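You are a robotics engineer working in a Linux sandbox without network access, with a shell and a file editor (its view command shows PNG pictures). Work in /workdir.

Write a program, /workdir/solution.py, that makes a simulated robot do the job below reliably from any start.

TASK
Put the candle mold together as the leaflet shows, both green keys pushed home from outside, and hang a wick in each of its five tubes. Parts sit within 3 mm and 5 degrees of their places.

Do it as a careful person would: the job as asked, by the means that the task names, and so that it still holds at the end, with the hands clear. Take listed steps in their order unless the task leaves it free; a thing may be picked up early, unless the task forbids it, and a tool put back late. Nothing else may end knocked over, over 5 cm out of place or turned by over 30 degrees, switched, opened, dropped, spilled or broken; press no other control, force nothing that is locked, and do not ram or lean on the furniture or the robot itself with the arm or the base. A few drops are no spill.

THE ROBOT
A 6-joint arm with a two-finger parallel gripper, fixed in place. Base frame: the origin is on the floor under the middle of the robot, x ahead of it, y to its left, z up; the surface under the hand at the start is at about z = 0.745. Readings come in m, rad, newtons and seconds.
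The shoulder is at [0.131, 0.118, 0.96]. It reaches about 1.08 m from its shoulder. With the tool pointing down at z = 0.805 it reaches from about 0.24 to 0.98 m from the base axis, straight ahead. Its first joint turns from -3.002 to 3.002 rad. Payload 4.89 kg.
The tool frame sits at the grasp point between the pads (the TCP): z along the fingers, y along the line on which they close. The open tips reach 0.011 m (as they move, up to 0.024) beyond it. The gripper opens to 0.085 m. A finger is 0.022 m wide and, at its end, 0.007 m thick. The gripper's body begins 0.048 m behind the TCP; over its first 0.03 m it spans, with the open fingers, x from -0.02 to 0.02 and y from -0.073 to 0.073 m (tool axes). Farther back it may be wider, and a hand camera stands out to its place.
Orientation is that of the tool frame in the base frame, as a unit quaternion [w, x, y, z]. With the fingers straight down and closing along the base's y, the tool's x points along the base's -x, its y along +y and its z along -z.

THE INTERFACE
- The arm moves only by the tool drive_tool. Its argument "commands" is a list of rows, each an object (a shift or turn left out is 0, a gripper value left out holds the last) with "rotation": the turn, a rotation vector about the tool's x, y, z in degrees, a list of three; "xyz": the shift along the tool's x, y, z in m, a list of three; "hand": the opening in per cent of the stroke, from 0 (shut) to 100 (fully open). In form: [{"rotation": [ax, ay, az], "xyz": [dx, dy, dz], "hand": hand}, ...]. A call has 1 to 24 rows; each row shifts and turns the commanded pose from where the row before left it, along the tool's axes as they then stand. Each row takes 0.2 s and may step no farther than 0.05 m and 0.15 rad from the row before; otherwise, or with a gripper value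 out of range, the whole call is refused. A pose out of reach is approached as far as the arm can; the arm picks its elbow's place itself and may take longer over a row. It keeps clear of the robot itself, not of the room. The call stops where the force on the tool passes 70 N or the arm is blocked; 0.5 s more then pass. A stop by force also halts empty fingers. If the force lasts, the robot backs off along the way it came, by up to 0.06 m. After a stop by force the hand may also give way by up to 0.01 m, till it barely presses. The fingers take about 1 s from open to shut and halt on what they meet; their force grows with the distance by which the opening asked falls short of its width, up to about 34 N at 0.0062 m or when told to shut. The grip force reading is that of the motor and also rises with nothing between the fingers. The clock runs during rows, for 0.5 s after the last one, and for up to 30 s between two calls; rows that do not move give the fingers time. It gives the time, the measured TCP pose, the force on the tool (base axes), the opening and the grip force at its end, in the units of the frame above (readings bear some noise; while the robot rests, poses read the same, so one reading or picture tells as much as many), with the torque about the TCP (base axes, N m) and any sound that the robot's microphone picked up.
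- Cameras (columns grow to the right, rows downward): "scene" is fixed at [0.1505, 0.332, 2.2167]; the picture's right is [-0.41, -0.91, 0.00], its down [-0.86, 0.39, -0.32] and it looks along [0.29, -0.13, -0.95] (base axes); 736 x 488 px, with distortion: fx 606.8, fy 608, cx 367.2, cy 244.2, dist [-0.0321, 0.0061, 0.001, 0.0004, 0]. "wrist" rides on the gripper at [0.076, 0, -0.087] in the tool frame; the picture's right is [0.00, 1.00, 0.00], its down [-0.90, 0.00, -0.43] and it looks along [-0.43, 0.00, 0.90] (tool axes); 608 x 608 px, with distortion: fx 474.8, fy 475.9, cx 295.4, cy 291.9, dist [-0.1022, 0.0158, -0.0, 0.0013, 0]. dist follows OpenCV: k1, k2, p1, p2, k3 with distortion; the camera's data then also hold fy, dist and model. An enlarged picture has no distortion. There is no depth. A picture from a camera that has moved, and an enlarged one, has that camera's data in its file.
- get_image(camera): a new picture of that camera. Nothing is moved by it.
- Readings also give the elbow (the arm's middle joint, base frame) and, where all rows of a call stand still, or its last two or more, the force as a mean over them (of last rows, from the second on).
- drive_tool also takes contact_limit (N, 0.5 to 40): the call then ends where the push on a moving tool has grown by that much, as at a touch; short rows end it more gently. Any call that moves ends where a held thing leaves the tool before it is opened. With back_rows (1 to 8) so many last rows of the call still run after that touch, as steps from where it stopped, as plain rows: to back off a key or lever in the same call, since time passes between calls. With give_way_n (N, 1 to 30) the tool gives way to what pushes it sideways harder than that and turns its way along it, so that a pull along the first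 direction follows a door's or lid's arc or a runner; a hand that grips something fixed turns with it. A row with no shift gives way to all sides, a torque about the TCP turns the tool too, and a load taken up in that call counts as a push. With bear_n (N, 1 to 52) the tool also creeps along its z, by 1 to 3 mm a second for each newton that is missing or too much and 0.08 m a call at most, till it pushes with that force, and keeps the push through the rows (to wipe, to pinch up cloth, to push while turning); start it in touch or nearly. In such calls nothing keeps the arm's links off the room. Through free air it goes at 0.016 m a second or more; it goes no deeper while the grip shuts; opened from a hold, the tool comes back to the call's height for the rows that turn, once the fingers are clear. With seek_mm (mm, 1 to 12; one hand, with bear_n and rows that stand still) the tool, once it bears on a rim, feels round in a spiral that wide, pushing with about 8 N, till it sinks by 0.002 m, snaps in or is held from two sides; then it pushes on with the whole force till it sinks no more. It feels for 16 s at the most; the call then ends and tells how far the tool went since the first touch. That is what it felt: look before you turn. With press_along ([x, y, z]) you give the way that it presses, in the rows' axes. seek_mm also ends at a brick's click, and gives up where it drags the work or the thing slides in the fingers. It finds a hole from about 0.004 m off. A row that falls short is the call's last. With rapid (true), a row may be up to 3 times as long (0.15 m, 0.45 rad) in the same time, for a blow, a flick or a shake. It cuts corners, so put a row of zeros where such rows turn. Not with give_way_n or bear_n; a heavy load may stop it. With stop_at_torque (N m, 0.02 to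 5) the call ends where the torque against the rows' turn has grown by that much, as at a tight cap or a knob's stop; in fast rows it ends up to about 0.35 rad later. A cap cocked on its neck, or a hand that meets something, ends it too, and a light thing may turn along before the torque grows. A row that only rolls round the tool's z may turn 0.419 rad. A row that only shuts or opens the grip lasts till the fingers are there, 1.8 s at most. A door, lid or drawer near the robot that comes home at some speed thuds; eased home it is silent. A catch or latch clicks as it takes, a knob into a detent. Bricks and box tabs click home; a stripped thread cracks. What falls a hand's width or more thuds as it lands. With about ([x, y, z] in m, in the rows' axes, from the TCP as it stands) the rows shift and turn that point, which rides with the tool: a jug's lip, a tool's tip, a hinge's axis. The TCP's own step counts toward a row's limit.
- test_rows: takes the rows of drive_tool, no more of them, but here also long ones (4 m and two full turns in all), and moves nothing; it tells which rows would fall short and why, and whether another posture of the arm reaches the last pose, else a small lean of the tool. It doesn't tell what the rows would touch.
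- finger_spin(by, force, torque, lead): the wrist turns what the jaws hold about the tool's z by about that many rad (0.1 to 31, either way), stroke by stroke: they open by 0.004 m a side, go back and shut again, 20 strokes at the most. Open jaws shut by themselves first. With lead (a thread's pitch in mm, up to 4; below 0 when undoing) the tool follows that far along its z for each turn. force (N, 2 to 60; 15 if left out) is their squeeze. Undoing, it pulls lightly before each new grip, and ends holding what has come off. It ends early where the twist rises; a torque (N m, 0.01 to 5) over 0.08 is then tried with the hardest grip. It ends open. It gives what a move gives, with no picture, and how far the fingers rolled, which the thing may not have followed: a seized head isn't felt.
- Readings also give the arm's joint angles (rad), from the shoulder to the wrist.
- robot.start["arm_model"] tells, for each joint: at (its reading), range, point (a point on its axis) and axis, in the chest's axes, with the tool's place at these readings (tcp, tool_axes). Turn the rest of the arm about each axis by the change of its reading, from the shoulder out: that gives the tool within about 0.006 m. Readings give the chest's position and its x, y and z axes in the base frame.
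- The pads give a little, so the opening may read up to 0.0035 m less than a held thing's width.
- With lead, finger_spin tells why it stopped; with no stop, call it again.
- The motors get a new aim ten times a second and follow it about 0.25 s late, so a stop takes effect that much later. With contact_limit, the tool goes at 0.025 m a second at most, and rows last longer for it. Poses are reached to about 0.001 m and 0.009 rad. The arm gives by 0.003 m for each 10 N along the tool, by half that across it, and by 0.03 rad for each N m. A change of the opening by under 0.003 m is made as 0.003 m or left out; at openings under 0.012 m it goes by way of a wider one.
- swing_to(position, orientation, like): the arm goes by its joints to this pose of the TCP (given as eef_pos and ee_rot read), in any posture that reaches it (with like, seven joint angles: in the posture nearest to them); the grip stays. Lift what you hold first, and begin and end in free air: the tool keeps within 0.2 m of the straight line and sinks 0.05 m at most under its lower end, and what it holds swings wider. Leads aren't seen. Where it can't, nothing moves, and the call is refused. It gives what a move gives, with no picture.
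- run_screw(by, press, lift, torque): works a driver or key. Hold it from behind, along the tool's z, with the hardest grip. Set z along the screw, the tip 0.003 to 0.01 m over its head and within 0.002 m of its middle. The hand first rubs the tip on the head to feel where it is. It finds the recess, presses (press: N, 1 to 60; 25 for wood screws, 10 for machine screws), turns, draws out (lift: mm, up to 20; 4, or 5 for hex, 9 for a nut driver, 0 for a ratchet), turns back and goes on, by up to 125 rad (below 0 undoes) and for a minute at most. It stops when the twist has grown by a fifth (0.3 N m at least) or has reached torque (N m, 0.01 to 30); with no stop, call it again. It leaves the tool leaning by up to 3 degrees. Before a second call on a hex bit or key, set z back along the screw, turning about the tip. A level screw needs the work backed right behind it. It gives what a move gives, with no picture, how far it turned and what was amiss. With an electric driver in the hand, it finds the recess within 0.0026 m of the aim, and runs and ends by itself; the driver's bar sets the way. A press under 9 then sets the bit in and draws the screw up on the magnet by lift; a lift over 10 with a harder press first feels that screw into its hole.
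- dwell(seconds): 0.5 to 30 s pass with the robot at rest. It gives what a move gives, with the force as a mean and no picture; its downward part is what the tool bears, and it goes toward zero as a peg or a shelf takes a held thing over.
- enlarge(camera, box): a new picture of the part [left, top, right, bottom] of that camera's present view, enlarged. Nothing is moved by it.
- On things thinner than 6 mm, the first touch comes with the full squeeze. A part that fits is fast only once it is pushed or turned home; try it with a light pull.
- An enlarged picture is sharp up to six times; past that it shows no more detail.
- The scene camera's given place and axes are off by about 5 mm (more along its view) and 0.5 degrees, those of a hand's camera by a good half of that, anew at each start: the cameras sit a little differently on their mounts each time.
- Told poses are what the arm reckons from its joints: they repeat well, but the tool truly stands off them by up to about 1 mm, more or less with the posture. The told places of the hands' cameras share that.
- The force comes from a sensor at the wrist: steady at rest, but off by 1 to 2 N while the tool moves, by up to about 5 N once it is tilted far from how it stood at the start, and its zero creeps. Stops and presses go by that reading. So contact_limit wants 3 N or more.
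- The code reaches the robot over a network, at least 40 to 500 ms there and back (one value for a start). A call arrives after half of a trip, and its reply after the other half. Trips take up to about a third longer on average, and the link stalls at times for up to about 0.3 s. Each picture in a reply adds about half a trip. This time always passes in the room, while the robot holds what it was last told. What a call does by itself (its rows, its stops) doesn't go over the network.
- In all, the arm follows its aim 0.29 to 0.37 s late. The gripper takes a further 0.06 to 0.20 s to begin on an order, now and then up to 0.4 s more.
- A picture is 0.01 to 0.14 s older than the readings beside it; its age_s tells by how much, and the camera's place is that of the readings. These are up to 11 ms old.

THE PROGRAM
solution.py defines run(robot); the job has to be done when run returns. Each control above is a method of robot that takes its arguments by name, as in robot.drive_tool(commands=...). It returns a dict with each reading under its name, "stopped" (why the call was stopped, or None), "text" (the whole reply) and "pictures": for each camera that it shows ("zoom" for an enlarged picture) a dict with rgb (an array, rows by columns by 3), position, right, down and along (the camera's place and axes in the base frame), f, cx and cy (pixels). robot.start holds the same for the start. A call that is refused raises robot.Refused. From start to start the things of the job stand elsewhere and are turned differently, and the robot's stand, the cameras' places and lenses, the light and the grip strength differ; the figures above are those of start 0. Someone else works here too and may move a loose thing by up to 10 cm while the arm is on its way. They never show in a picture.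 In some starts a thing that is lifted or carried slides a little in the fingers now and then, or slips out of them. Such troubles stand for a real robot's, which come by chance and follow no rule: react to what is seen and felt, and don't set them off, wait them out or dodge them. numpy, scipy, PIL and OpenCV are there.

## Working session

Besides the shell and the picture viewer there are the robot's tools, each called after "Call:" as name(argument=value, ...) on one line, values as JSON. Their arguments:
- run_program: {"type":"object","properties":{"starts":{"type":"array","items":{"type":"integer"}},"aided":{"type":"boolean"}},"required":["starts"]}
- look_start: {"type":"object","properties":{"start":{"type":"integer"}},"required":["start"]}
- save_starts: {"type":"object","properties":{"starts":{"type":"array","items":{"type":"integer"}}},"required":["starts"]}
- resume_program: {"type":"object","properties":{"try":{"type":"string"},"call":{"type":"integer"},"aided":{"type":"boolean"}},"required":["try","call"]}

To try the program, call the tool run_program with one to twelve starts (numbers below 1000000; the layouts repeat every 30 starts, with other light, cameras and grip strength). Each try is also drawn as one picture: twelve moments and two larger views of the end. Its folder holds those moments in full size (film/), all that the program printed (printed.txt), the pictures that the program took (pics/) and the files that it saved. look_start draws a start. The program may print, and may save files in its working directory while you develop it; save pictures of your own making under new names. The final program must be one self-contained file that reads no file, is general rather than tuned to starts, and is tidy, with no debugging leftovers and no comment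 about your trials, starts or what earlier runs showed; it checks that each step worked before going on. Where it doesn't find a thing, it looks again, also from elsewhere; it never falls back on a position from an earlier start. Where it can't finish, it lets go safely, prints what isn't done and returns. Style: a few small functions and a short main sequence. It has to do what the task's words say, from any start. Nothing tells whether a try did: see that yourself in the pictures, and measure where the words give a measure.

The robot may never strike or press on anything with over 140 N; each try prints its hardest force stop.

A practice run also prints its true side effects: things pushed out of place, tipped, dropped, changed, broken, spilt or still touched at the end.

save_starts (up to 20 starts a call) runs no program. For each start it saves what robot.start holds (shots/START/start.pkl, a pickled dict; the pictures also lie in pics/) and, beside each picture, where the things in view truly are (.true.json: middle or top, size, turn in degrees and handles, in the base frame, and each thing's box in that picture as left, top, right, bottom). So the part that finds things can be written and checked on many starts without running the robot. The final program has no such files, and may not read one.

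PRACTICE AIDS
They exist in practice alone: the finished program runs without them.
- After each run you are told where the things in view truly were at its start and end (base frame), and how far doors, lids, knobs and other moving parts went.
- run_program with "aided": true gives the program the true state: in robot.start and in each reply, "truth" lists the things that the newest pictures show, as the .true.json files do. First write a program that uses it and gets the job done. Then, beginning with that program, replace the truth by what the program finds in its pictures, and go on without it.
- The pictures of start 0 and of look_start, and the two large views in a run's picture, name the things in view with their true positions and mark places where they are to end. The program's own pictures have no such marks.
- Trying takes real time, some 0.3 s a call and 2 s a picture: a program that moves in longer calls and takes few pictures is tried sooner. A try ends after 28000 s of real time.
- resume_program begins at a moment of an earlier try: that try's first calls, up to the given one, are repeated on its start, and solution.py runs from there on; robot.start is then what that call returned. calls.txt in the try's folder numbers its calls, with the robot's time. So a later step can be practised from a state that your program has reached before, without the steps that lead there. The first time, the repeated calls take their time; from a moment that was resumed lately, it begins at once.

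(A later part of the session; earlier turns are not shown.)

```bash
cd /workdir && cat src/d_parts.py
```

```text
# What each kind of thing looks like, by its redness, yellowness and lightness relative to the wood.
COLOURS = {
    "cup": lambda red, yellow, light: red > 0.7,
    "key": lambda red, yellow, light: red < -0.65,
    "cloth": lambda red, yellow, light: red < -0.55,
    "post": lambda red, yellow, light: (red > 0.15) & (red < 0.7) & (light < -0.55),
    "plate": lambda red, yellow, light: (red > 0.14) & (red < 0.6) & (yellow > 0.25) & (light > -0.95),
    "wick": lambda red, yellow, light: (abs(red) < 0.15) & (yellow + 0.4 * light > 0.25) & (yellow > 0.08),
    "mouth": lambda red, yellow, light: (red < 0.18) & (light + 0.6 * np.minimum(yellow, 0) < -0.5),
    "tube": lambda red, yellow, light: (red < 0) & (yellow < -0.12) & (light > -0.5),
    "base": lambda red, yellow, light: (red < -0.22) & (red > -0.7) & (yellow < -0.2),
    "leaflet": lambda red, yellow, light: (red < -0.1) & (yellow < -0.22) & (light > -0.1),
}
LOOKALIKES = {"key": ("cloth", "leaflet"), "wick": ("cloth",), "tube": ("base", "leaflet", "tube"), "post": ("plate",),
              "leaflet": ("base",)}
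LOG = []  # DBG
# The ways in which each kind may rest: turns about its x axis, and about its y axis.
RESTS = {"cup": ((0, 40, 90, 180), ()), "key": ((0, 45, 90, 180, 270, 315), (25, -25, -90)), "post": ((0, 90, 180), (90,)),
         "wick": ((0, 95), (100,)), "tube": ((88.5,), ())}
RANDOM = np.random.default_rng(0)


@functools.lru_cache(maxsize=None)
def coloured_points(kind, count=70):
    """Points of the shape that show the kind's colour from any side."""
    shape = SHAPES[kind]
    if kind == "mouth":
        return np.vstack([ring(4, 106, n=6), ring(9.5, 106, n=12)]) * MM
    if kind == "leaflet":
        sheet = itertools.product([0], np.linspace(-200, 200, 11), np.linspace(0, 290, 7))
        return apply(turn("y", 30), list(sheet)) * MM
    if kind == "tube":
        return np.vstack([ring(3, z, n=3) for z in range(6, 106, 5)]) * MM
    solids = {"wick": shape.solids[:1], "post": shape.solids[::2]}.get(kind, shape.solids)
    corners = np.vstack(solids)
    points = RANDOM.uniform(corners.min(0), corners.max(0), (4000, 3))
    depth = -shape.distance(points)
    if kind == "plate":
        depth[np.abs(points[:, 1]) < 15 * MM] = 0
    return points[depth > 0.5 * MM][:count]


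def evidence(view, kind, known=()):
    """An image: 1 where the kind's colour shows, -1 where it does not, 0 where known things may interfere."""
    explained, tall = list(view.blinds), []
    for thing in known:
        if thing.looks == kind or thing.kind in LOOKALIKES.get(kind, ()):
            explained.append((SHAPES.get(thing.looks, thing.shape), thing.T))
        elif thing.kind in ("post", "tube", "tube tray", "wick tray") and kind not in ("mouth", "wick"):
            tall.append((SHAPES["rack"] if thing.kind.endswith("tray") else thing.shape, thing.T))
    image = np.where(COLOURS[kind](*view.hue), 1, np.where(view.silhouette(tall), -0.2, -1)).astype(np.float32)
    image[cv2.dilate(view.silhouette(explained).astype(np.uint8), np.ones((3, 3))) > 0] = 0
    if kind == "mouth":
        racks = view.silhouette((SHAPES["rack"], thing.T @ shift(z=z)) for thing in known
                                for z in (0, 12 * MM) if thing.kind == "tube tray")
        image[view.silhouette(bodies(thing for thing in known if thing.kind == "leaflet")) & ~racks] = 0
    if kind == "key":
        _, labels, stats, middles = cv2.connectedComponentsWithStats((COLOURS[kind](*view.hue)).astype(np.uint8))
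        widths = np.sqrt(stats[:, cv2.CC_STAT_AREA]) * view.pixel_size(view.on_level(middles, TABLE))
        image[(widths > 45 * MM)[labels] & (labels > 0)] = 0
    if kind in ("cloth", "leaflet"):
        image = cv2.morphologyEx(image, cv2.MORPH_CLOSE, np.ones((41, 41)))
    image[[0, -1]] = image[:, [0, -1]] = 0
    return image


def vote(views, images, points):
    """The sum of all views' evidence at the points (any array of at least two points in rows)."""
    flat = points.reshape(-1, points.shape[-2], 3).astype(np.float32)
    return sum(sample(image, view.project(flat)) for view, image in zip(views, images)).reshape(points.shape[:-1])


def climb(views, images, kind, seed, rest=np.eye(4), tumble=0.0):
    """Poses near the seed, each improved by trial till its points lie on the colour; the best first."""
    points = coloured_points(kind)
    middle, size = points.mean(0), np.linalg.norm(points - points.mean(0), axis=1).max()
    rot = np.array([turn("z", yaw) @ rest for yaw in RANDOM.uniform(0, 30) + np.arange(0, 360, 30)])[:, :3, :3]
    place = np.tile(seed, (len(rot), 1))
    for spread in (0.4, 0.3, 0.2, 0.15, 0.1, 0.1, 0.07, 0.05, 0.03, 0.03):
        noise = RANDOM.normal(0, spread, (len(rot), 16, 6)) * (size, size, size, tumble, tumble, 0.7)
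        noise[:, 0] = 0
        rots = Rotation.from_rotvec(noise[..., 3:].reshape(-1, 3)).as_matrix().reshape(-1, 16, 3, 3) @ rot[:, None]
        places = place[:, None] + noise[..., :3]
        clouds = (points - middle) @ rots.swapaxes(-1, -2) + places[:, :, None]
        sunk = (TABLE - clouds[..., 2].min(-1)).clip(0)
        places[..., 2] += sunk
        clouds[..., 2] += sunk[..., None]
        leaning = np.linalg.norm(rots[..., 2, :] - rest[2, :3], axis=-1)
        scores = vote(views, images, clouds).mean(-1) / len(views) - 0.3 * leaning
        order = np.argsort(-scores.max(1))
        pick = order, scores.argmax(1)[order]
        rot, place = rots[pick], places[pick]
    return [(score, pose(p - r @ middle, r)) for score, p, r in zip(scores[pick], place, rot)]


class Thing:
    """Something on the table; a part of the mold that is in its place has that slot's number."""

    def __init__(self, kind, T, shape=None):
        self.kind, self.T = kind, T
        self.shape = shape or SHAPES[kind]
        self.slot, self.parked = None, False

    @property
    def loose(self):
        return self.kind in HOLDS and self.slot is None

    @property
    def middle(self):
        return apply(self.T, self.shape.middle)

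    @property
    def upright(self):
        return angle(self.T[:3, 2], UP) < 8

    @property
    def looks(self):
        """The colour and shape to know it by: a standing tube mirrors the wood and shows only its mouth."""
        return "mouth" if self.kind == "tube" and self.upright else self.kind

    @property
    def comfort(self):
        """The gap that the hand likes to keep: wide for what tips over or is known only roughly."""
        tippy = self.kind in ("tube", "post") and self.upright and self.slot is None
        steady = self.kind in ("base", "plate") or self.slot is not None
        return (25 if self.kind == "leaflet" else 16 if tippy else 3 if steady else 6) * MM

    def overlaps(self, other):
        points = apply(inv(other.T) @ self.T, coloured_points(self.looks))
        return other.kind not in ("base", "plate", "cloth") and (other.shape.distance(points) < 0.5 * MM).mean() > 0.3


def bodies(things):
    return [(thing.shape, thing.T) for thing in things]


def alike(kind, A, B):
    """Whether two poses of this kind of thing are nearly the same, symmetry aside."""
    axes = {"key": (0, 2), "post": (0, 2), "wick": (0, 2), "plate": (0, 2)}.get(kind, (2,))
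    cosines = [A[:3, i] @ B[:3, i] if i == 2 or kind == "key" else abs(A[:3, i] @ B[:3, i]) for i in axes]
    middle = SHAPES[kind].middle
    return min(cosines) > 0.92 and np.linalg.norm(apply(A, middle) - apply(B, middle)) < 6 * MM


def colour_share(views, kind, T, others=()):
    """The share of the thing's visible points that show its colour."""
    points = apply(T, coloured_points(kind))
    shown = [COLOURS[kind](*view.hue[:, *view.project(points[view.sees(points, others)]).round().astype(int).T[::-1]])
             for view in views]
    return np.concatenate(shown).sum() / (sum(map(len, shown)) + 2)


def rests(kind):
    return [turn(axis, a) for axis, angles in zip("xy", RESTS.get(kind, ((0,), ()))) for a in angles]


def levelled(kind, T):
    """The nearest pose in which the thing rests flat on one of its faces, or None if it is far from all."""
    up = T[2, :3]
    faces = [sign * axis for axis in np.eye(3) for sign in (1, -1)]
    if kind in ("cup", "tube", "mouth"):
        faces = [UP, -UP, unit(unit(up * (1, 1, 0)) + (0.025 * UP if kind == "tube" else 0))]
    face = max(faces, key=lambda f: f @ up)
    if angle(face, up) > 16:
        return None
    spin = unit(np.cross(face, up)) * np.radians(angle(face, up))
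    middle = pose(SHAPES[kind].middle)
    return T @ middle @ twist([0, 0, 0, *spin]) @ inv(middle)


Fit = collections.namedtuple("Fit", "merit score T level")


def polish(views, kind, T, reaches, others, level):
    """Refines a pose, held level or free, and rates it: merit ranks rival poses, a score over 1 is a sure find."""
    shape = SHAPES[kind]
    T = refine(views, shape, T, reaches, LEVEL if level else FREE, others)
    sunk = max(0.0, TABLE - 2 * MM - apply(T, shape.corners)[:, 2].min())
    colour = colour_share(views, kind, T, others) - 40 * sunk
    hits = edge_hits(views, shape, T, others=others)
    merit = (hits - 0.3).sum().clip(0) * colour * (1 if not level else 1.35 if kind == "cup" else 1.12)
    return Fit(merit, hits.sum() / (len(hits) + 8) + 0.5 * colour, T, level)


def settle(views, kind, T, others, reaches=(4, 3, 2, 1.5, 1)):
    """The better of the free and the level fit that start from this pose."""
    fits = [] if kind == "mouth" else [polish(views, kind, T, reaches, others, False)]
    flat = levelled(kind, fits[0].T if fits else T)
    if flat is not None:
        fits.append(polish(views, kind, flat, reaches, others, True))
    return max(fits, key=lambda f: f.merit)


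def fit(views, images, kind, seed, others):
    """The pose of a thing of this kind at the seed that suits the pictures best."""
    shape, fits = SHAPES[kind], []
    reach = np.array([1, 0.7, 0.5]) * (8 if kind in ("plate", "post", "tube") else 4)
    for tumble in (0, 0.6, 0.6):
        trials = [trial for rest in rests(kind) for trial in climb(views, images, kind, seed, rest, tumble)]
        top, starts = max(score for score, _ in trials), []
        for score, T in sorted(trials, key=lambda trial: -trial[0]):
            if score > top - 0.25 and len(starts) < 16 and not any(alike(kind, T, other) for other in starts):
                starts.append(T)
        rough = [polish(views, kind, T, reach, others, not tumble) for T in starts]
        starts = [f.T for f in sorted(rough, key=lambda f: -f.merit)[:4]]
        if kind in ("plate", "post", "tube"):
            length = np.eye(3)[np.ptp(shape.corners, axis=0).argmax()]
            starts += [starts[0] @ pose(slide * MM * length) for slide in (-16, -8, 8, 16)]
        if kind in ("post", "tube", "cup"):
            starts.append(starts[0] @ pose(shape.middle) @ turn("x", 180) @ pose(-shape.middle))
        fits += [settle(views, kind, T, others) for T in starts]
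        best = max(fits, key=lambda f: f.merit)
        if best.score > 1.15 and best.level or best.score < 0.65 or kind == "mouth":
            break
        seed = apply(best.T, coloured_points(kind).mean(0))
    return best


def lattice(centre, radius, low, high, cell=6):
    """Points that fill the room round the centre, between two heights (mm) over the table."""
    ticks = np.arange(-radius, radius, cell * MM)
    heights = TABLE + np.arange(low, high, cell) * MM
    z, x, y = np.meshgrid(heights, centre[0] + ticks, centre[1] + ticks, indexing="ij")
    return np.stack([x, y, z], -1).astype(np.float32)


def find_cloth(views, centre, radius):
    """A green heap much larger than a key, as a convex thing, if there is one."""
    grid = lattice(centre, radius, 3, 70)
    images = [evidence(view, "cloth") for view in views]
    green = sum(vote([view], [image], grid) > 0.5 for view, image in zip(views, images))
    labels, count = ndimage.label((green >= 2) & (vote(views, images, grid) > green - 0.5))
    sizes = np.bincount(labels.ravel(), minlength=2)[1:]
    if sizes.max() < 400:
        return []
    points = grid[labels == sizes.argmax() + 1]
    directions = np.vstack([ring(1, z, n=12) for z in (-2, 0, 0.7, 2.5)])
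    corners = points[(points @ directions.T).argmax(0)]
    return [Thing("cloth", pose(points.mean(0)), shape=Shape([(corners - points.mean(0)) / MM], spacing=8))]


def find_leaflet(views, tray, known):
    """The leaflet on its stand behind the trays, near enough to keep the hand off it, if it is there."""
    images = [np.minimum(image, 3 * image) for image in (evidence(view, "leaflet", known) for view in views)]
    sheet, before = coloured_points("leaflet"), np.linspace((-0.02, -0.2, 0), (-0.02, 0.2, 0), 11)
    places = itertools.product(np.arange(0.03, 0.3, 0.015), np.arange(-0.6, 0.05, 0.02), range(-20, 21, 5))
    poses = np.array([tray @ shift(x, y, TABLE - BOARD) @ turn("z", yaw) for x, y, yaw in places])
    votes = vote(views, images, np.vstack([sheet, before]) @ poses[:, :3, :3].swapaxes(1, 2) + poses[:, None, :3, 3])
    T = poses[(votes[:, :len(sheet)].sum(1) - 3 * votes[:, len(sheet):].sum(1)).argmax()]
    T = refine(views, SHAPES["leaflet"], T, (20, 12, 6, 3), FLAT)
    return [Thing("leaflet", T)] if colour_share(views, "leaflet", T) > 0.4 else []


def detect(views, kind, centre, radius, known, count):
    """Up to `count` things of the kind round the centre that are not among the known things."""
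    grid = lattice(centre, radius, *{"mouth": (102, 126, 4), "tube": (6, 42)}.get(kind, (6, 130)))
    pixels = [view.project(grid.reshape(-1, grid.shape[2], 3)) for view in views]
    found, tried = [], np.zeros(grid.shape[:3], bool)
    for thing in known:
        if thing.kind in ("leaflet", "cloth"):
            distance = thing.shape.distance(apply(inv(thing.T), grid.reshape(-1, 3))).reshape(tried.shape)
            tried |= distance < (50 if thing.kind == "leaflet" and kind == "mouth" else 4) * MM
    for _ in range(count + 6):
        things = known + found
        images = [evidence(view, kind, things) for view in views]
        votes = sum(map(sample, images, pixels)).reshape(tried.shape)
        if kind == "mouth":
            votes = ndimage.uniform_filter(votes, (1, 5, 5)) - ndimage.uniform_filter(votes, (1, 11, 11))
        else:
            votes = ndimage.uniform_filter(votes, {"key": 2, "wick": 2, "post": 4}.get(kind, 3))
        votes[tried] = 0
        if len(found) == count or votes.max() < (0.6 if kind == "wick" else 1.1):
            break
        seed = grid.reshape(-1, 3)[votes.argmax()].astype(float)
        near = np.argsort([view.pixel_size(seed) + (not view.sees(seed[None])[0]) for view in views])[:5]
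        _, score, T, _ = fit([views[i] for i in near], [images[i] for i in near], kind, seed, bodies(things))
        tried |= np.linalg.norm(grid - seed, axis=-1) < 20 * MM
        LOG.append((kind, seed, votes.max(), score, T))  # DBG
        thing = Thing("tube" if kind == "mouth" else kind, T)
        if kind in ("cup", "tube") and not thing.upright:
            thing.T = frame(T[:3, 3], T[:3, 2], UP + (1e-3, 0, 0))
        if score > (0.85 if kind == "mouth" else 1.0) and not any(thing.overlaps(other) for other in things):
            found.append(thing)
    return found
```

```bash
cd /workdir && cat src/f_plan.py
```

```text
# ---------------------------------------------------------------- planning grasps

# Where each kind can be gripped: the closing axis, the x, y and z range (mm) between the pads, and a penalty.
HOLDS = {
    "cup": [(1, (-3, 3), (-12.5, 12.5), (10.5, 16), 0), (1, (-3, 3), (-12.5, 12.5), (2, 16), 0.1)],
    "post": [(0, (-6, 6), (-11, 11), (88, 110), 0.1), (1, (-6, 6), (-13, 13), (88, 110), 0.2),
             *[(axis, (-11, 11), (-18, 18), (z - 11, z + 11), (68 - z) / 100)
               for axis in (0, 1) for z in (68, 54, 40, 24)]],
    "plate": [(1, (x - 10, x + 10), (-28, 28), (-9, -1), abs(x) / 50) for x in (0, -20, 20)],
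    "key": [(1, (-12.4, 0), (-7, 7), (3, 20), 0), (0, (-12.4, 0), (-7, 7), (9, 20), 0.2),
            (2, (-12.4, 0), (-7, 7), (0, 20), 0.2)],
    "tube": [(1, (-3, 3), (-13.5, 13.5), (94, 106), 0),
             *[(1, (-3, 3), (-11, 11), (z - 9, z + 9), 0.2) for z in (78, 64, 50, 36, 26)]],
    "wick": [(1, (-10, 10), (-4.5, 4.5), (3, 13), 0), (0, (-15, 15), (-3, 3), (3, 13), 0.3)],
}
SPINS = {"cup": range(0, 360, 15), "tube": range(0, 360, 15), "key": (0,)}
SLACK = 12 * MM
RELEASE = 8 * MM
HEADROOM = 0.165 * UP

Grasp = collections.namedtuple("Grasp", "cost G width")
Plan = collections.namedtuple("Plan", "cost thing spin grasp way goals")


def spins(kind):
    """The turns about its z axis that leave a thing of this kind looking the same."""
    return [turn("z", a) for a in SPINS.get(kind, (0, 180))]


@functools.lru_cache(maxsize=None)
def grasps(kind):
    """Poses of the hand in the frame of a thing of this kind, those with the most pad on it first."""
    found = []
    for axis, *ranges, penalty in HOLDS[kind]:
        low, high = np.array(ranges).T * MM
        centre, size = (low + high) / 2, high - low
        closing, u, v = np.roll(np.eye(3), -axis, axis=0)
        face = np.array([a * u + b * v for a in np.linspace(-0.5, 0.5, 9) for b in np.linspace(-0.5, 0.5, 9)]) * size
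        rolls = (0, -8, 8, -12, 12) if kind == "plate" else (0,)
        sides = {"plate": (0,), "key": (0, -3, 3, -5, 5, -7.5, 7.5)}.get(kind, (0, -3, 3, -6, 6))
        for sign, a, roll in itertools.product((1, -1), np.radians(range(0, 360, 15)), rolls):
            along = np.cos(a) * u + np.sin(a) * v
            T = frame(centre, along, np.cross(sign * closing, along))
            x, _, z = (face @ T[:3, :3]).T / MM
            for side, depth in itertools.product(sides, (-2, 0, 1.5, 3, 4.5, 6, 8, 11)):
                share = np.mean((np.abs(x - side) < 11) & (z < depth))
                cost = penalty + 1.5 * (1 - share) ** 2 + 0.02 * abs(side) + 0.01 * abs(roll) - 0.002 * depth
                if share > 0.28:
                    G = T @ turn("x", roll) @ shift(x=side * MM, z=depth * MM - fingertip(size[axis]))
                    found.append(Grasp(cost, G, size[axis] + abs(roll) * 0.1 * MM))
    return sorted(found, key=lambda grasp: grasp.cost)


@functools.lru_cache(maxsize=None)
def fits_round(kind, index):
    """Whether nothing but the pads touches the thing in this one of its grasps."""
    _, G, width = grasps(kind)[index]
    return all(SHAPES[kind].gap_to(hand_at(width + more), G) > gap
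               for more, gap in ((2 * MM, 0.3 * MM), (SLACK, 1.5 * MM)))


def slant_cost(hands):
    """How unwelcome the slant of each of the hand's poses is."""
    pitch, roll = np.degrees(np.arccos(-hands[..., 2, 2].clip(-1, 1))), np.abs(hands[..., 2, 1])
    outward = (hands[..., :2, 0] * unit(hands[..., :2, 3])).sum(-1)
    return np.where((pitch < 63) & (roll < 0.7), 0.3 * (pitch / 45) ** 2 + roll + 0.04 * (1 + outward), np.inf)


def along_way(T, offsets, step=12 * MM):
    """Poses on the way from T through the offsets from it."""
    corners = [T] + [pose(offset) @ T for offset in offsets]
    return [P for A, B in zip(corners, corners[1:]) for P in between(A, B, step)]


class Room:
    """Tells how much space the things on the table leave for the arm, the hand and what it holds."""

    def __init__(self, things, floor, joints):
        self.floor, self.joints = floor, joints
        self.items = [(piece, thing) for thing in things
                      for piece in (thing.shape.pieces if thing.kind.endswith("tray") else [thing.shape])]
        self.balls = np.array([[*apply(thing.T, piece.middle), piece.radius] for piece, thing in self.items])
        low = [apply(thing.T, piece.corners)[:, 2].max() < BOARD + 4 * MM for piece, thing in self.items]
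        self.comfort = np.where(low + [True], 3 * MM, [thing.comfort for _, thing in self.items] + [0])

    def gaps(self, shape, T):
        """The shape's gap to each thing and, last, to the table."""
        gaps = np.full(len(self.comfort), FAR)
        gaps[-1] = apply(T, shape.corners)[:, 2].min() - self.floor
        for i, ball in enumerate(self.balls):
            if np.linalg.norm(ball[:3] - apply(T, shape.middle)) < ball[3] + shape.radius + FAR:
                gaps[i] = shape.gap_to(self.items[i][0], inv(T) @ self.items[i][1].T)
        return gaps

    def rough_crowding(self, hands, width):
        """A quick lower bound of the crowding at each of many poses of the hand, by a few of its points."""
        shape = hand_at(width)
        few = np.vstack([shape.solids[0][:8], shape.solids[4][:8], shape.wire[::14]])
        points = few @ hands[:, :3, :3].swapaxes(1, 2) + hands[:, None, :3, 3]
        gaps = np.full((len(self.comfort), *points.shape[:2]), FAR)
        gaps[-1] = points[..., 2] - self.floor
        for i, (piece, thing) in enumerate(self.items):
            if np.linalg.norm(self.balls[i, :3] - hands[:, :3, 3], axis=1).min() < self.balls[i, 3] + 0.22:
                local = (points - thing.T[:3, 3]) @ thing.T[:3, :3]
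                near = (np.abs(local - piece.middle) < piece.half + self.comfort[i]).all(-1)
                if near.any():
                    gaps[i, near] = piece.distance(local[near])
        share = (gaps.min(2) / self.comfort[:, None]).clip(None, 1)
        return np.where(share.min(0) < 0.28, np.inf, ((1 - share) ** 2).sum(0))

    def crowding(self, poses, width):
        """How unwelcome it is that the hand passes through the poses; infinite where it comes too near."""
        share = np.ones(len(self.comfort))
        for T in poses:
            share = np.minimum(share, self.gaps(hand_at(width), T) / self.comfort)
            if share.min() < 0.28:
                return np.inf
        return ((1 - share) ** 2).sum()

    def arm_is_clear(self, q):
        if q is None:
            return False
        balls = self.joints.spheres(q)
        gaps = [piece.distance(apply(inv(thing.T), balls)).min() for piece, thing in self.items]
        return min([balls[:, 2].min() - self.floor, *gaps]) > 70 * MM

    def reaches(self, *poses):
        return all(self.arm_is_clear(self.joints.solve(T)) for T in poses)

    def lets_out(self, shape, T, way):
        """Whether a thing can go this way without pressing on what it touches now or meeting anything else."""
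        least = np.minimum(self.gaps(shape, T) - 1.5 * MM, 0.3 * self.comfort)
        return all((self.gaps(shape, P) > least).all() for P in along_way(T, way))


def ways_out(thing, hand):
    """Ways to take a thing from its place, as offsets: straight up, back along the fingers, or first sideways."""
    starts = [[]]
    if not thing.upright or thing.kind == "plate":
        starts.append([-0.08 * hand[:3, 2]])
    if not thing.upright:
        length = unit(thing.T[:3, 2] * (1, 1, 0))
        starts += [[6 * MM * UP, 6 * MM * UP + far * length] for far in (0.03, -0.03, 0.06, -0.06)]
    return [start + [(start[-1] if start else 0) + HEADROOM] for start in starts]


def hand_leaves(shape, T, hand, width, way):
    """Whether the open hand can go this way without brushing the thing between its fingers."""
    return all(shape.gap_to(hand_at(width), inv(T) @ P) > 1.5 * MM for P in along_way(hand, way, 20 * MM))


def pick_cost(room, thing, hand, width, budget):
    """The cost of taking the thing with the hand in this pose, and the way out."""
    cost = max(room.crowding([hand], width), room.crowding([hand], width + SLACK))
    if cost < budget and room.reaches(hand):
        for i, way in enumerate(ways_out(thing, hand)):
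            if room.reaches(pose(way[-1]) @ hand):
                total = max(cost, room.crowding(along_way(hand, way), width + SLACK)) + 0.15 * min(i, 2)
                if (total < budget and room.lets_out(thing.shape, thing.T, way)
                        and hand_leaves(thing.shape, thing.T, hand, width + SLACK, way)):
                    return total, way
    return np.inf, None


def place_cost(room, goal, hand, width, budget):
    """The cost of setting a thing down at the goal with the hand in this pose, and of leaving it there."""
    cost = max(room.crowding([hand], width), room.crowding([hand], width + RELEASE))
    if (cost < budget and room.reaches(hand, pose(goal.entry + HEADROOM) @ hand)
            and hand_leaves(SHAPES[goal.kind], goal.T, hand, width + RELEASE, [HEADROOM])):
        return max(cost, room.crowding(along_way(hand, [HEADROOM], 20 * MM), width + RELEASE))
    return np.inf


def cheapest(bounds, judge, budget):
    """Nearly the least (cost, result) that judge(i, budget) gives, asked only where the lower bound leaves hope."""
    best, gain = (np.inf, None), 0.04
    for i in np.argsort(bounds, kind="stable"):
        if bounds[i] >= min(budget, best[0] - gain):
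            break
        cost, result = judge(i, min(budget, best[0]))
        if cost < min(budget, best[0]):
            best = cost, result
        gain += 0.003 * np.isfinite(best[0])
    return best


def cost_bounds(room, hands, costs, width):
    """The costs of the hand's poses, with a lower bound of their crowding added."""
    costs, possible = costs.copy(), np.isfinite(costs)
    if possible.any():
        costs[possible] += room.rough_crowding(hands[possible], width)
    return costs


def best_goal(room, goals, G, width, budget):
    """The cost and the choice of the best goal for a thing that is held with the hand at G in its frame."""
    hands = np.array([goal.T for goal in goals]) @ G
    costs = slant_cost(hands) + [goal.cost for goal in goals]

    def judge(i, budget):
        return costs[i] + place_cost(room, goals[i], hands[i], width, budget - costs[i]), goals[i]

    return cheapest(cost_bounds(room, hands, np.where(costs < budget, costs, np.inf), width + RELEASE), judge, budget)


def plan_move(room, thing, goals, budget):
    """The cheapest way to bring the thing to one of the goals with one grasp, or None."""
    turns, options = spins(thing.kind), grasps(thing.kind)
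    relative = np.array([grasp.G for grasp in options])
    picks, places = thing.T @ np.array(turns) @ relative[:, None], np.array([goal.T for goal in goals])
    at_pick = slant_cost(picks)
    at_place = np.array([(slant_cost(places @ G) + [goal.cost for goal in goals]).min() for G in relative])

    def judge(i, budget):
        grasp = options[i]
        budget -= grasp.cost
        bounds = cost_bounds(room, picks[i], at_pick[i], grasp.width + SLACK)
        if bounds.min() + at_place[i] > budget:
            return np.inf, None

        def judge_pick(j, budget):
            cost, way = pick_cost(room, thing, picks[i, j], grasp.width, budget - at_pick[i, j])
            return at_pick[i, j] + cost, (turns[j], grasp, way)

        pick, choice = cheapest(bounds, judge_pick, budget - at_place[i])
        if choice is None or not fits_round(thing.kind, i):
            return np.inf, None
        return grasp.cost + pick + best_goal(room, goals, grasp.G, grasp.width, budget - pick)[0], choice

    cost, choice = cheapest([grasp.cost for grasp in options] + at_pick.min(1) + at_place, judge, budget)
    return Plan(cost, thing, *choice, goals) if cost < budget else None


# ---------------------------------------------------------------- where the parts belong

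# The places of the parts in the base's frame, in the leaflet's order.
SLOTS = {
    "cup": [shift(x * MM, 0, -8 * MM) for x in PITCH],
    "post": [shift(x * MM) for x in ENDS],
    "plate": [shift(z=90 * MM)],
    "key": [turn("z", a) @ shift(-114 * MM, 0, 90 * MM) for a in (0, 180)],
    "tube": [shift(x * MM, 0, -4 * MM) for x in PITCH],
    "wick": [shift(x * MM, 0, 102 * MM) @ turn("z", 90) for x in PITCH],
}
# How far (mm) each kind goes down into its place, and from how high over its seat it may be let go.
DEPTH = {"cup": 8, "post": 12, "plate": 33, "key": 0, "tube": 94, "wick": 85}
DROPS = {"cup": (0, 2), "tube": (0, 4, 8), "key": (0.7,)}
# The ways in which each kind may be laid on the table, as turns of the upright thing.
LYING = {"cup": [("y", 90), ("y", -90), ("y", 180)], "post": [("y", 90), ("y", -90), ("x", 90), ("x", -90)],
         "plate": [("x", 0)], "key": [("x", 90), ("x", -90), ("y", -90)], "tube": [("y", 88.5), ("y", -88.5)],
         "wick": [("x", 92), ("x", -92)]}


class Goal:
    """A place for a thing: its seat in the frame of an anchor (or of the robot), how deep it goes in
    and from how high it is let go. A key also slides in from outside."""

    def __init__(self, kind, anchor, seat, cost=0.0, depth=0.0, drop=0.0, slot=None):
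        self.kind, self.anchor, self.seat, self.slot = kind, anchor, seat, slot
        self.cost, self.depth, self.drop = cost + 0.06 * drop, depth * MM, drop * MM
        self.slides = kind == "key" and slot is not None

    @property
    def T(self):
        return shift(z=self.drop) @ (self.anchor.T @ self.seat if self.anchor else self.seat)

    @property
    def entry(self):
        return -27 * MM * self.slides * self.T[:3, 0]


def slot_goals(kind, base, slot):
    return [Goal(kind, base, SLOTS[kind][slot] @ spin, 0, DEPTH[kind], drop, slot)
            for spin, drop in itertools.product(spins(kind), DROPS.get(kind, (0,)))]
```

```bash
cd /workdir && cat src/g_cell.py
```

```text
# ---------------------------------------------------------------- the table and what is on it

CEILING = TABLE + 0.155
SEARCH_ORDER = ("plate", "mouth", "post", "cup", "key", "tube", "wick")
SUPPLIES = {"tube tray": {"tube": 5, "cup": 5, "post": 1, "key": 1},
            "wick tray": {"plate": 1, "wick": 5, "post": 1, "key": 1}}
SURE = {"cup": 1.15, "post": 1.1, "plate": 1.1, "key": 1.1, "tube": 0.8, "wick": 1.0}


def likeness(view, kind, T, others):
    """How well the view agrees with a thing of this kind in this pose; over 1 is a sure match."""
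    return support([view], SHAPES[kind], T, others=others) + 0.5 * colour_share([view], kind, T, others)


class Cell:
    """The arm, the things on the table and the thing in the hand, whose pose is kept in the hand's frame."""

    def __init__(self, robot):
        self.arm = Arm(robot)
        self.things, self.held, self.base = [], None, None
        self.floor, self.width = TABLE, 0.0
        self.clues, self.way_back = [], []

    def every(self, kind):
        return [thing for thing in self.things if thing.kind == kind]

    def missing(self, kind):
        return len(SLOTS[kind]) - len(self.every(kind)) - (self.held is not None and self.held.kind == kind)

    def open_slots(self, kind):
        return [i for i in range(len(SLOTS[kind])) if all(thing.slot != i for thing in self.every(kind))]

    def room(self, *without):
        return Room([thing for thing in self.things if thing not in without], self.floor, self.arm.joints)

    def others(self, thing):
        return bodies(other for other in self.things if other is not thing)

    def forget(self, thing):
        """Drops a thing that is not where it should be, and keeps its last place as a clue."""
        self.things.remove(thing)
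        self.clues.insert(0, thing.middle)

    # ------------------------------------------------ getting about

    def load(self, hand):
        """The shapes that move with the hand, placed for this pose of it."""
        return [(hand_at(self.arm.width), hand)] + ([(self.held.shape, hand @ self.held.T)] if self.held else [])

    def headway(self, hand):
        """How far the hand and what it holds are above all the parts."""
        return min(apply(T, shape.corners)[:, 2].min() for shape, T in self.load(hand)) - CEILING

    def is_free(self, room, hand):
        return (self.headway(hand) > -5 * MM and room.reaches(hand)
                and all(room.gaps(shape, T).min() > 12 * MM for shape, T in self.load(hand)))

    def rise(self):
        """Goes back the way it came, then up over all the parts."""
        while self.way_back:
            self.arm.go(self.way_back.pop(), step=10 * MM)
        if self.headway(self.arm.aim) < -3 * MM:
            self.arm.go(shift(z=-self.headway(self.arm.aim)) @ self.arm.aim, step=15 * MM)

    def route(self, goal):
        """A way over everything to the pose, along which all joints turn evenly, or None."""
        room, joints = self.room(), self.arm.joints
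        end = joints.solve(goal)
        if end is None:
            return None
        count = int(np.abs(end - self.arm.q).max() / 0.12) + 2
        level = [joints.forward(q)[0] for q in np.linspace(self.arm.q, end, count + 1)[1:-1]]
        for lift in (0, 0.04, 0.08, 0.14):
            path = [shift(z=max(lift, -self.headway(T))) @ T for T in level]
            if all(self.is_free(room, T) for T in path):
                return path + [goal]
        return None

    def travel(self, goal):
        self.rise()
        path = self.route(goal)
        if path is None:
            self.arm.go(*self.route(viewpoint(0.8 * self.arm.hand[:3, 3] * (1, 1, 0) + TABLE * UP,
                                              heading(self.arm.hand[:3, 3]), 15, 0.5)) or [self.arm.hand])
            path = self.route(goal)
        if path is None:
            raise Trouble("there is no free way for the hand")
        self.arm.go(*path)

    def look(self):
        """A new view; what the hand holds is measured in it."""
        view = self.arm.look()
        if self.held and not self.track_held(view):
            kind, self.held = self.held.kind, None
            self.clues.insert(0, self.arm.hand[:3, 3])
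            raise Trouble(f"the {kind} is no longer in the fingers")
        return view

    def observe(self, target, swing, slant, distance):
        """A view of the target from about the given side (degrees off the robot's), in a list; empty if there is none."""
        room = self.room()
        for more_swing, more_slant in itertools.product((0, -20, 20, -45, 45), (0, 7, 14, 22, -10, -25)):
            hand = viewpoint(target, heading(target) + swing + more_swing, slant + more_slant, distance)
            if self.is_free(room, hand):
                self.travel(hand)
                return [self.look()]
        return []

    # ------------------------------------------------ finding things

    def locate(self, kind, centre, backing=()):
        """The pose of the base or of a tray, looked for from more and more places round the centre."""
        for swing, distance in itertools.product((0, -22, 22, -44, 44), (0.55, 0.45)):
            target = apply(turn("z", swing), centre)
            for view in self.observe(target, 0, 15, distance):
                score, T = find_flat([view, *backing], kind, target, 0.33)
                apart = all(np.linalg.norm(thing.middle - apply(T, SHAPES[kind].middle)) > 0.15
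                            for thing in self.things if thing.kind in {"base", *SUPPLIES} - {kind})
                log("locate", kind, swing, "%.2f" % score, apart)  # DBG
                if score > (0.7 if kind == "base" else 0.5) and apart:
                    return T, view
        raise Trouble(f"the {kind} is nowhere to be seen")

    def find_base(self):
        """Finds the base, and from views all round it learns how the wrist camera sits."""
        start = apply(turn("z", heading(self.arm.hand[:3, 3])), (0.6, 0, TABLE))
        T, overview = self.locate("base", start)
        self.arm.wood = overview.wood
        side = 0.08 * unit(np.cross(UP, T[:3, 3]))
        views = [view for aside, swing, slant in ((1, 0, 10), (-1, 0, 10), (0, -85, 10), (0, 0, 42), (0, 85, 10), (0, 160, 5))
                 for view in self.observe(T[:3, 3] + aside * side, swing, slant, 0.34)]
        self.arm.mount, T = calibrate(views, SHAPES["base"], T)
        log("mount", self.arm.mount[:3, 3] / MM, "base", T[:3, 3] / MM, "support %.2f" % support(views, SHAPES["base"], T))  # DBG
        self.base, self.floor = Thing("base", T), T[2, 3] - 18 * MM
        self.things.append(self.base)

    def views_round(self, centre, swing=0.0, distance=0.45):
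        ahead = unit(centre * (1, 1, 0))
        return [view for far, more, slant in ((0.06, 0, 8), (0, -40, 38), (0, 40, 38), (-0.08, 0, 15))
                for view in self.observe(centre + far * ahead, swing + more, slant, distance)]

    def scan(self, views, centre, radius, wanted):
        """Adds up to the wanted numbers of things, found round the centre."""
        for looks in SEARCH_ORDER:
            kind = "tube" if looks == "mouth" else looks
            count = min(wanted.get(kind, 0), self.missing(kind))
            for thing in detect(views, looks, centre, radius, self.things, count) if count else ():
                wanted = {**wanted, kind: wanted[kind] - 1}
                self.things.append(thing)
                self.claim(thing)
                log("  found", describe(thing))  # DBG

    def survey(self):
        self.find_base()
        middle = self.observe(self.base.T[:3, 3], 0, 15, 0.55)
        views, zones = list(middle), []
        for kind, swing in (("tube tray", 26), ("wick tray", -26)):
            T, overview = self.locate(kind, apply(turn("z", swing), self.base.T[:3, 3]), middle)
            centre = apply(T, (-0.14, 0, 0.02))
            near = self.views_round(centre)
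            T = refine(near, SHAPES[kind], T, (6, 4, 2, 1), FLAT)
            self.things.append(Thing(kind, shift(z=self.floor + 12 * MM - T[2, 3]) @ T))
            views += [overview, *near]
            zones.append((near, centre, 0.27, SUPPLIES[kind]))
        self.things += find_leaflet(views, self.every("tube tray")[0].T, self.things)
        self.things += find_cloth(views, zones[1][1], 0.45)
        for zone in zones:
            self.scan(*zone)

    def search(self, kinds):
        """Looks for missing things, first where they were last, then all over the table, till the kinds are complete."""
        trays = [apply(thing.T, (-0.14, 0, 0.02)) for thing in self.things if thing.kind in SUPPLIES]
        around = [apply(turn("z", heading(self.base.middle) + swing), (far, 0, TABLE))
                  for far, swing in itertools.product((0.45, 0.8), (0, 30, -30))]
        for centre in [*self.clues[:2], *trays, self.base.middle, *around]:
            if not any(self.missing(kind) for kind in kinds):
                break
            centre = np.array([*centre[:2], BOARD])
            log("search", centre, {kind: self.missing(kind) for kind in SLOTS if self.missing(kind)})  # DBG
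            views = self.views_round(centre, RANDOM.uniform(-20, 20), RANDOM.uniform(0.36, 0.45))
            for view in views:
                self.weed(view)
            self.scan(views, centre, 0.22, {kind: 5 for kind in SLOTS})
        self.clues = []

    # ------------------------------------------------ keeping track

    def claim(self, thing):
        """Notes it if a part sits in one of the mold's open slots."""
        for slot in self.open_slots(thing.kind):
            seat = self.base.T @ SLOTS[thing.kind][slot]
            distance, _ = gap(thing.T, seat)
            tilt = min(gap(thing.T @ spin, seat)[1] for spin in spins(thing.kind))
            if thing.kind in ("cup", "tube"):
                tilt = angle(thing.T[:3, 2], UP)
            if distance < 2.6 * MM and tilt < 4.5:
                thing.slot, thing.T = slot, seat

    def track(self, thing, view):
        """Refines where on its level the thing stands; returns False if the view shows that it is not there."""
        others, kind = self.others(thing), thing.looks
        if view.sees(apply(thing.T, coloured_points(kind)), others).mean() < 0.3:
            return True
        free = (0, 1) if thing.kind in ("cup", "tube") and thing.upright else FLAT
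        T = refine([view], SHAPES[kind], thing.T, (3, 2, 1, 1), free, others)
        score = likeness(view, kind, T, others)
        log("  track", thing.kind, (T[:3, 3] - thing.T[:3, 3]) / MM, "%.1f deg, score %.2f" % (gap(T, thing.T)[1], score), level=1)  # DBG
        if score > 0.7:
            thing.T = T
        return score > 0.7

    def weed(self, view):
        """Forgets the loose things that the view shows to be gone, and returns them."""
        gone = []
        for thing in [thing for thing in self.things if thing.loose]:
            others, kind = self.others(thing), thing.looks
            shown = view.sees(apply(thing.T, coloured_points(kind)), others).mean()
            if shown > 0.6 and colour_share([view], kind, thing.T, others) < 0.2:
                T = refine([view], SHAPES[kind], thing.T, (3, 2, 1), FLAT, others)
                log("  doubt", thing.kind, "%.2f" % likeness(view, kind, T, others))  # DBG
                if likeness(view, kind, T, others) < 0.55:
                    self.forget(thing)
                    gone.append(thing)
        return gone

    def check(self, thing):
        """Looks whether the thing and its neighbours are still in their places."""
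        view = self.look()
        if not self.track(thing, view):
            self.forget(thing)
            raise Trouble(f"a {thing.kind} is not where it was")
        for other in self.weed(view):
            raise Trouble(f"a {other.kind} has moved")

    def shift_anchor(self, anchor, T):
        """Notes a new pose of a tray, or of the base with all that is built on it."""
        anchor.T = T
        for thing in self.things:
            if thing.slot is not None:
                thing.T = self.base.T @ SLOTS[thing.kind][thing.slot]

    def track_anchor(self, anchor, view):
        """Refines where a tray stands, or the mold by its topmost flat part; returns False if it is not there."""
        part = next((thing for thing in self.every("plate") if anchor is self.base and not thing.loose), anchor)
        others = self.others(part)
        T = refine([view], part.shape, part.T, (4, 3, 2, 1, 0.7), FLAT, others)
        hits = edge_hits([view], part.shape, T, others=others)
        log("  anchor", part.kind, (T[:3, 3] - part.T[:3, 3]) / MM, "%.2f deg" % gap(T, part.T)[1], len(hits), "%.2f" % (hits.sum() / (len(hits) + 1e-9)), level=1)  # DBG
        if len(hits) > 60 and hits.mean() > 0.4:
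            self.shift_anchor(anchor, T @ inv(part.T) @ anchor.T)
        return len(hits) <= 60 or hits.mean() > 0.4

    def find_again(self, anchor):
        T, view = self.locate(anchor.kind, anchor.middle)
        if anchor is self.base:
            T = min(T, T @ turn("z", 180), key=lambda T: gap(T, anchor.T)[1])
        self.shift_anchor(anchor, shift(z=anchor.T[2, 3] - T[2, 3]) @ T)
        self.track_anchor(anchor, view)

    def track_held(self, view):
        """Measures how the thing sits in the fingers; returns False if it is not there."""
        thing, hand = self.held, self.arm.hand
        shape = cup(min(1.0, self.arm.width / (24.2 * MM))) if thing.kind == "cup" else thing.shape
        free = FREE if thing.kind == "plate" else (0, 1, 2, 4)
        tips = shift(z=fingertip(self.arm.width) - 5 * MM)

        def attempt(x, z, pitch, reaches):
            start = hand @ shift(x * MM, 0, z * MM) @ tips @ turn("y", pitch) @ inv(tips) @ thing.T
            T = refine([view], shape, start, reaches, free, axes=hand[:3, :3])
            return support([view], shape, T, 0.4) + 0.5 * colour_share([view], thing.kind, T), inv(hand) @ T

        fits = [attempt(x, 0, 0, (1.5, 1, 0.7, 0.5)) for x in (0, -1.5, 1.5)]
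        if max(score for score, _ in fits) < SURE[thing.kind]:
            slides = itertools.product((0, -3, 3, -7, 7), (0, 4, 8), (0, -6, 6, -14, 14, -25, 25))
            fits += [attempt(*slide, (3, 2, 1, 0.7, 0.5)) for slide in slides]
        score, T = max(fits, key=lambda entry: entry[0] - 10 * gap(entry[1], thing.T)[0])
        log("  held", thing.kind, (apply(T, thing.shape.middle) - thing.middle) / MM, Rotation.from_matrix(T[:3, :3] @ thing.T[:3, :3].T).as_rotvec(True), "score %.2f" % score, len(fits), level=1)  # DBG
        if score > 0.6:
            thing.T = T
        view.blinds.append((shape.grown(1.5 * MM), hand @ thing.T))
        return score > 0.6

    def inspect(self):
        """Looks at the mold from both sides, and forgets the parts that are not in their places."""
        across = (heading(self.base.T[:3, 1]) - heading(self.base.middle) + 90) % 180 - 90
        views = [view for swing, slant in ((across, 32), (across + 60 * np.sign(-across), 12))
                 for view in self.observe(self.base.middle + 0.06 * UP, swing, slant, 0.33)]
        if not all([self.track_anchor(self.base, view) for view in views]):
            self.find_again(self.base)
        for thing in [thing for thing in self.things if thing.slot is not None]:
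            others, kind = self.others(thing), thing.looks
            scores = [likeness(view, kind, refine([view], SHAPES[kind], thing.T, (1.5, 1), (0, 1), others), others)
                      for view in views if view.sees(apply(thing.T, coloured_points(kind)), others).mean() > 0.3]
            log("  inspect", thing.kind, thing.slot, np.round(scores, 2).tolist(), level=1)  # DBG
            if scores and max(scores) < 0.5:
                self.forget(thing)
```

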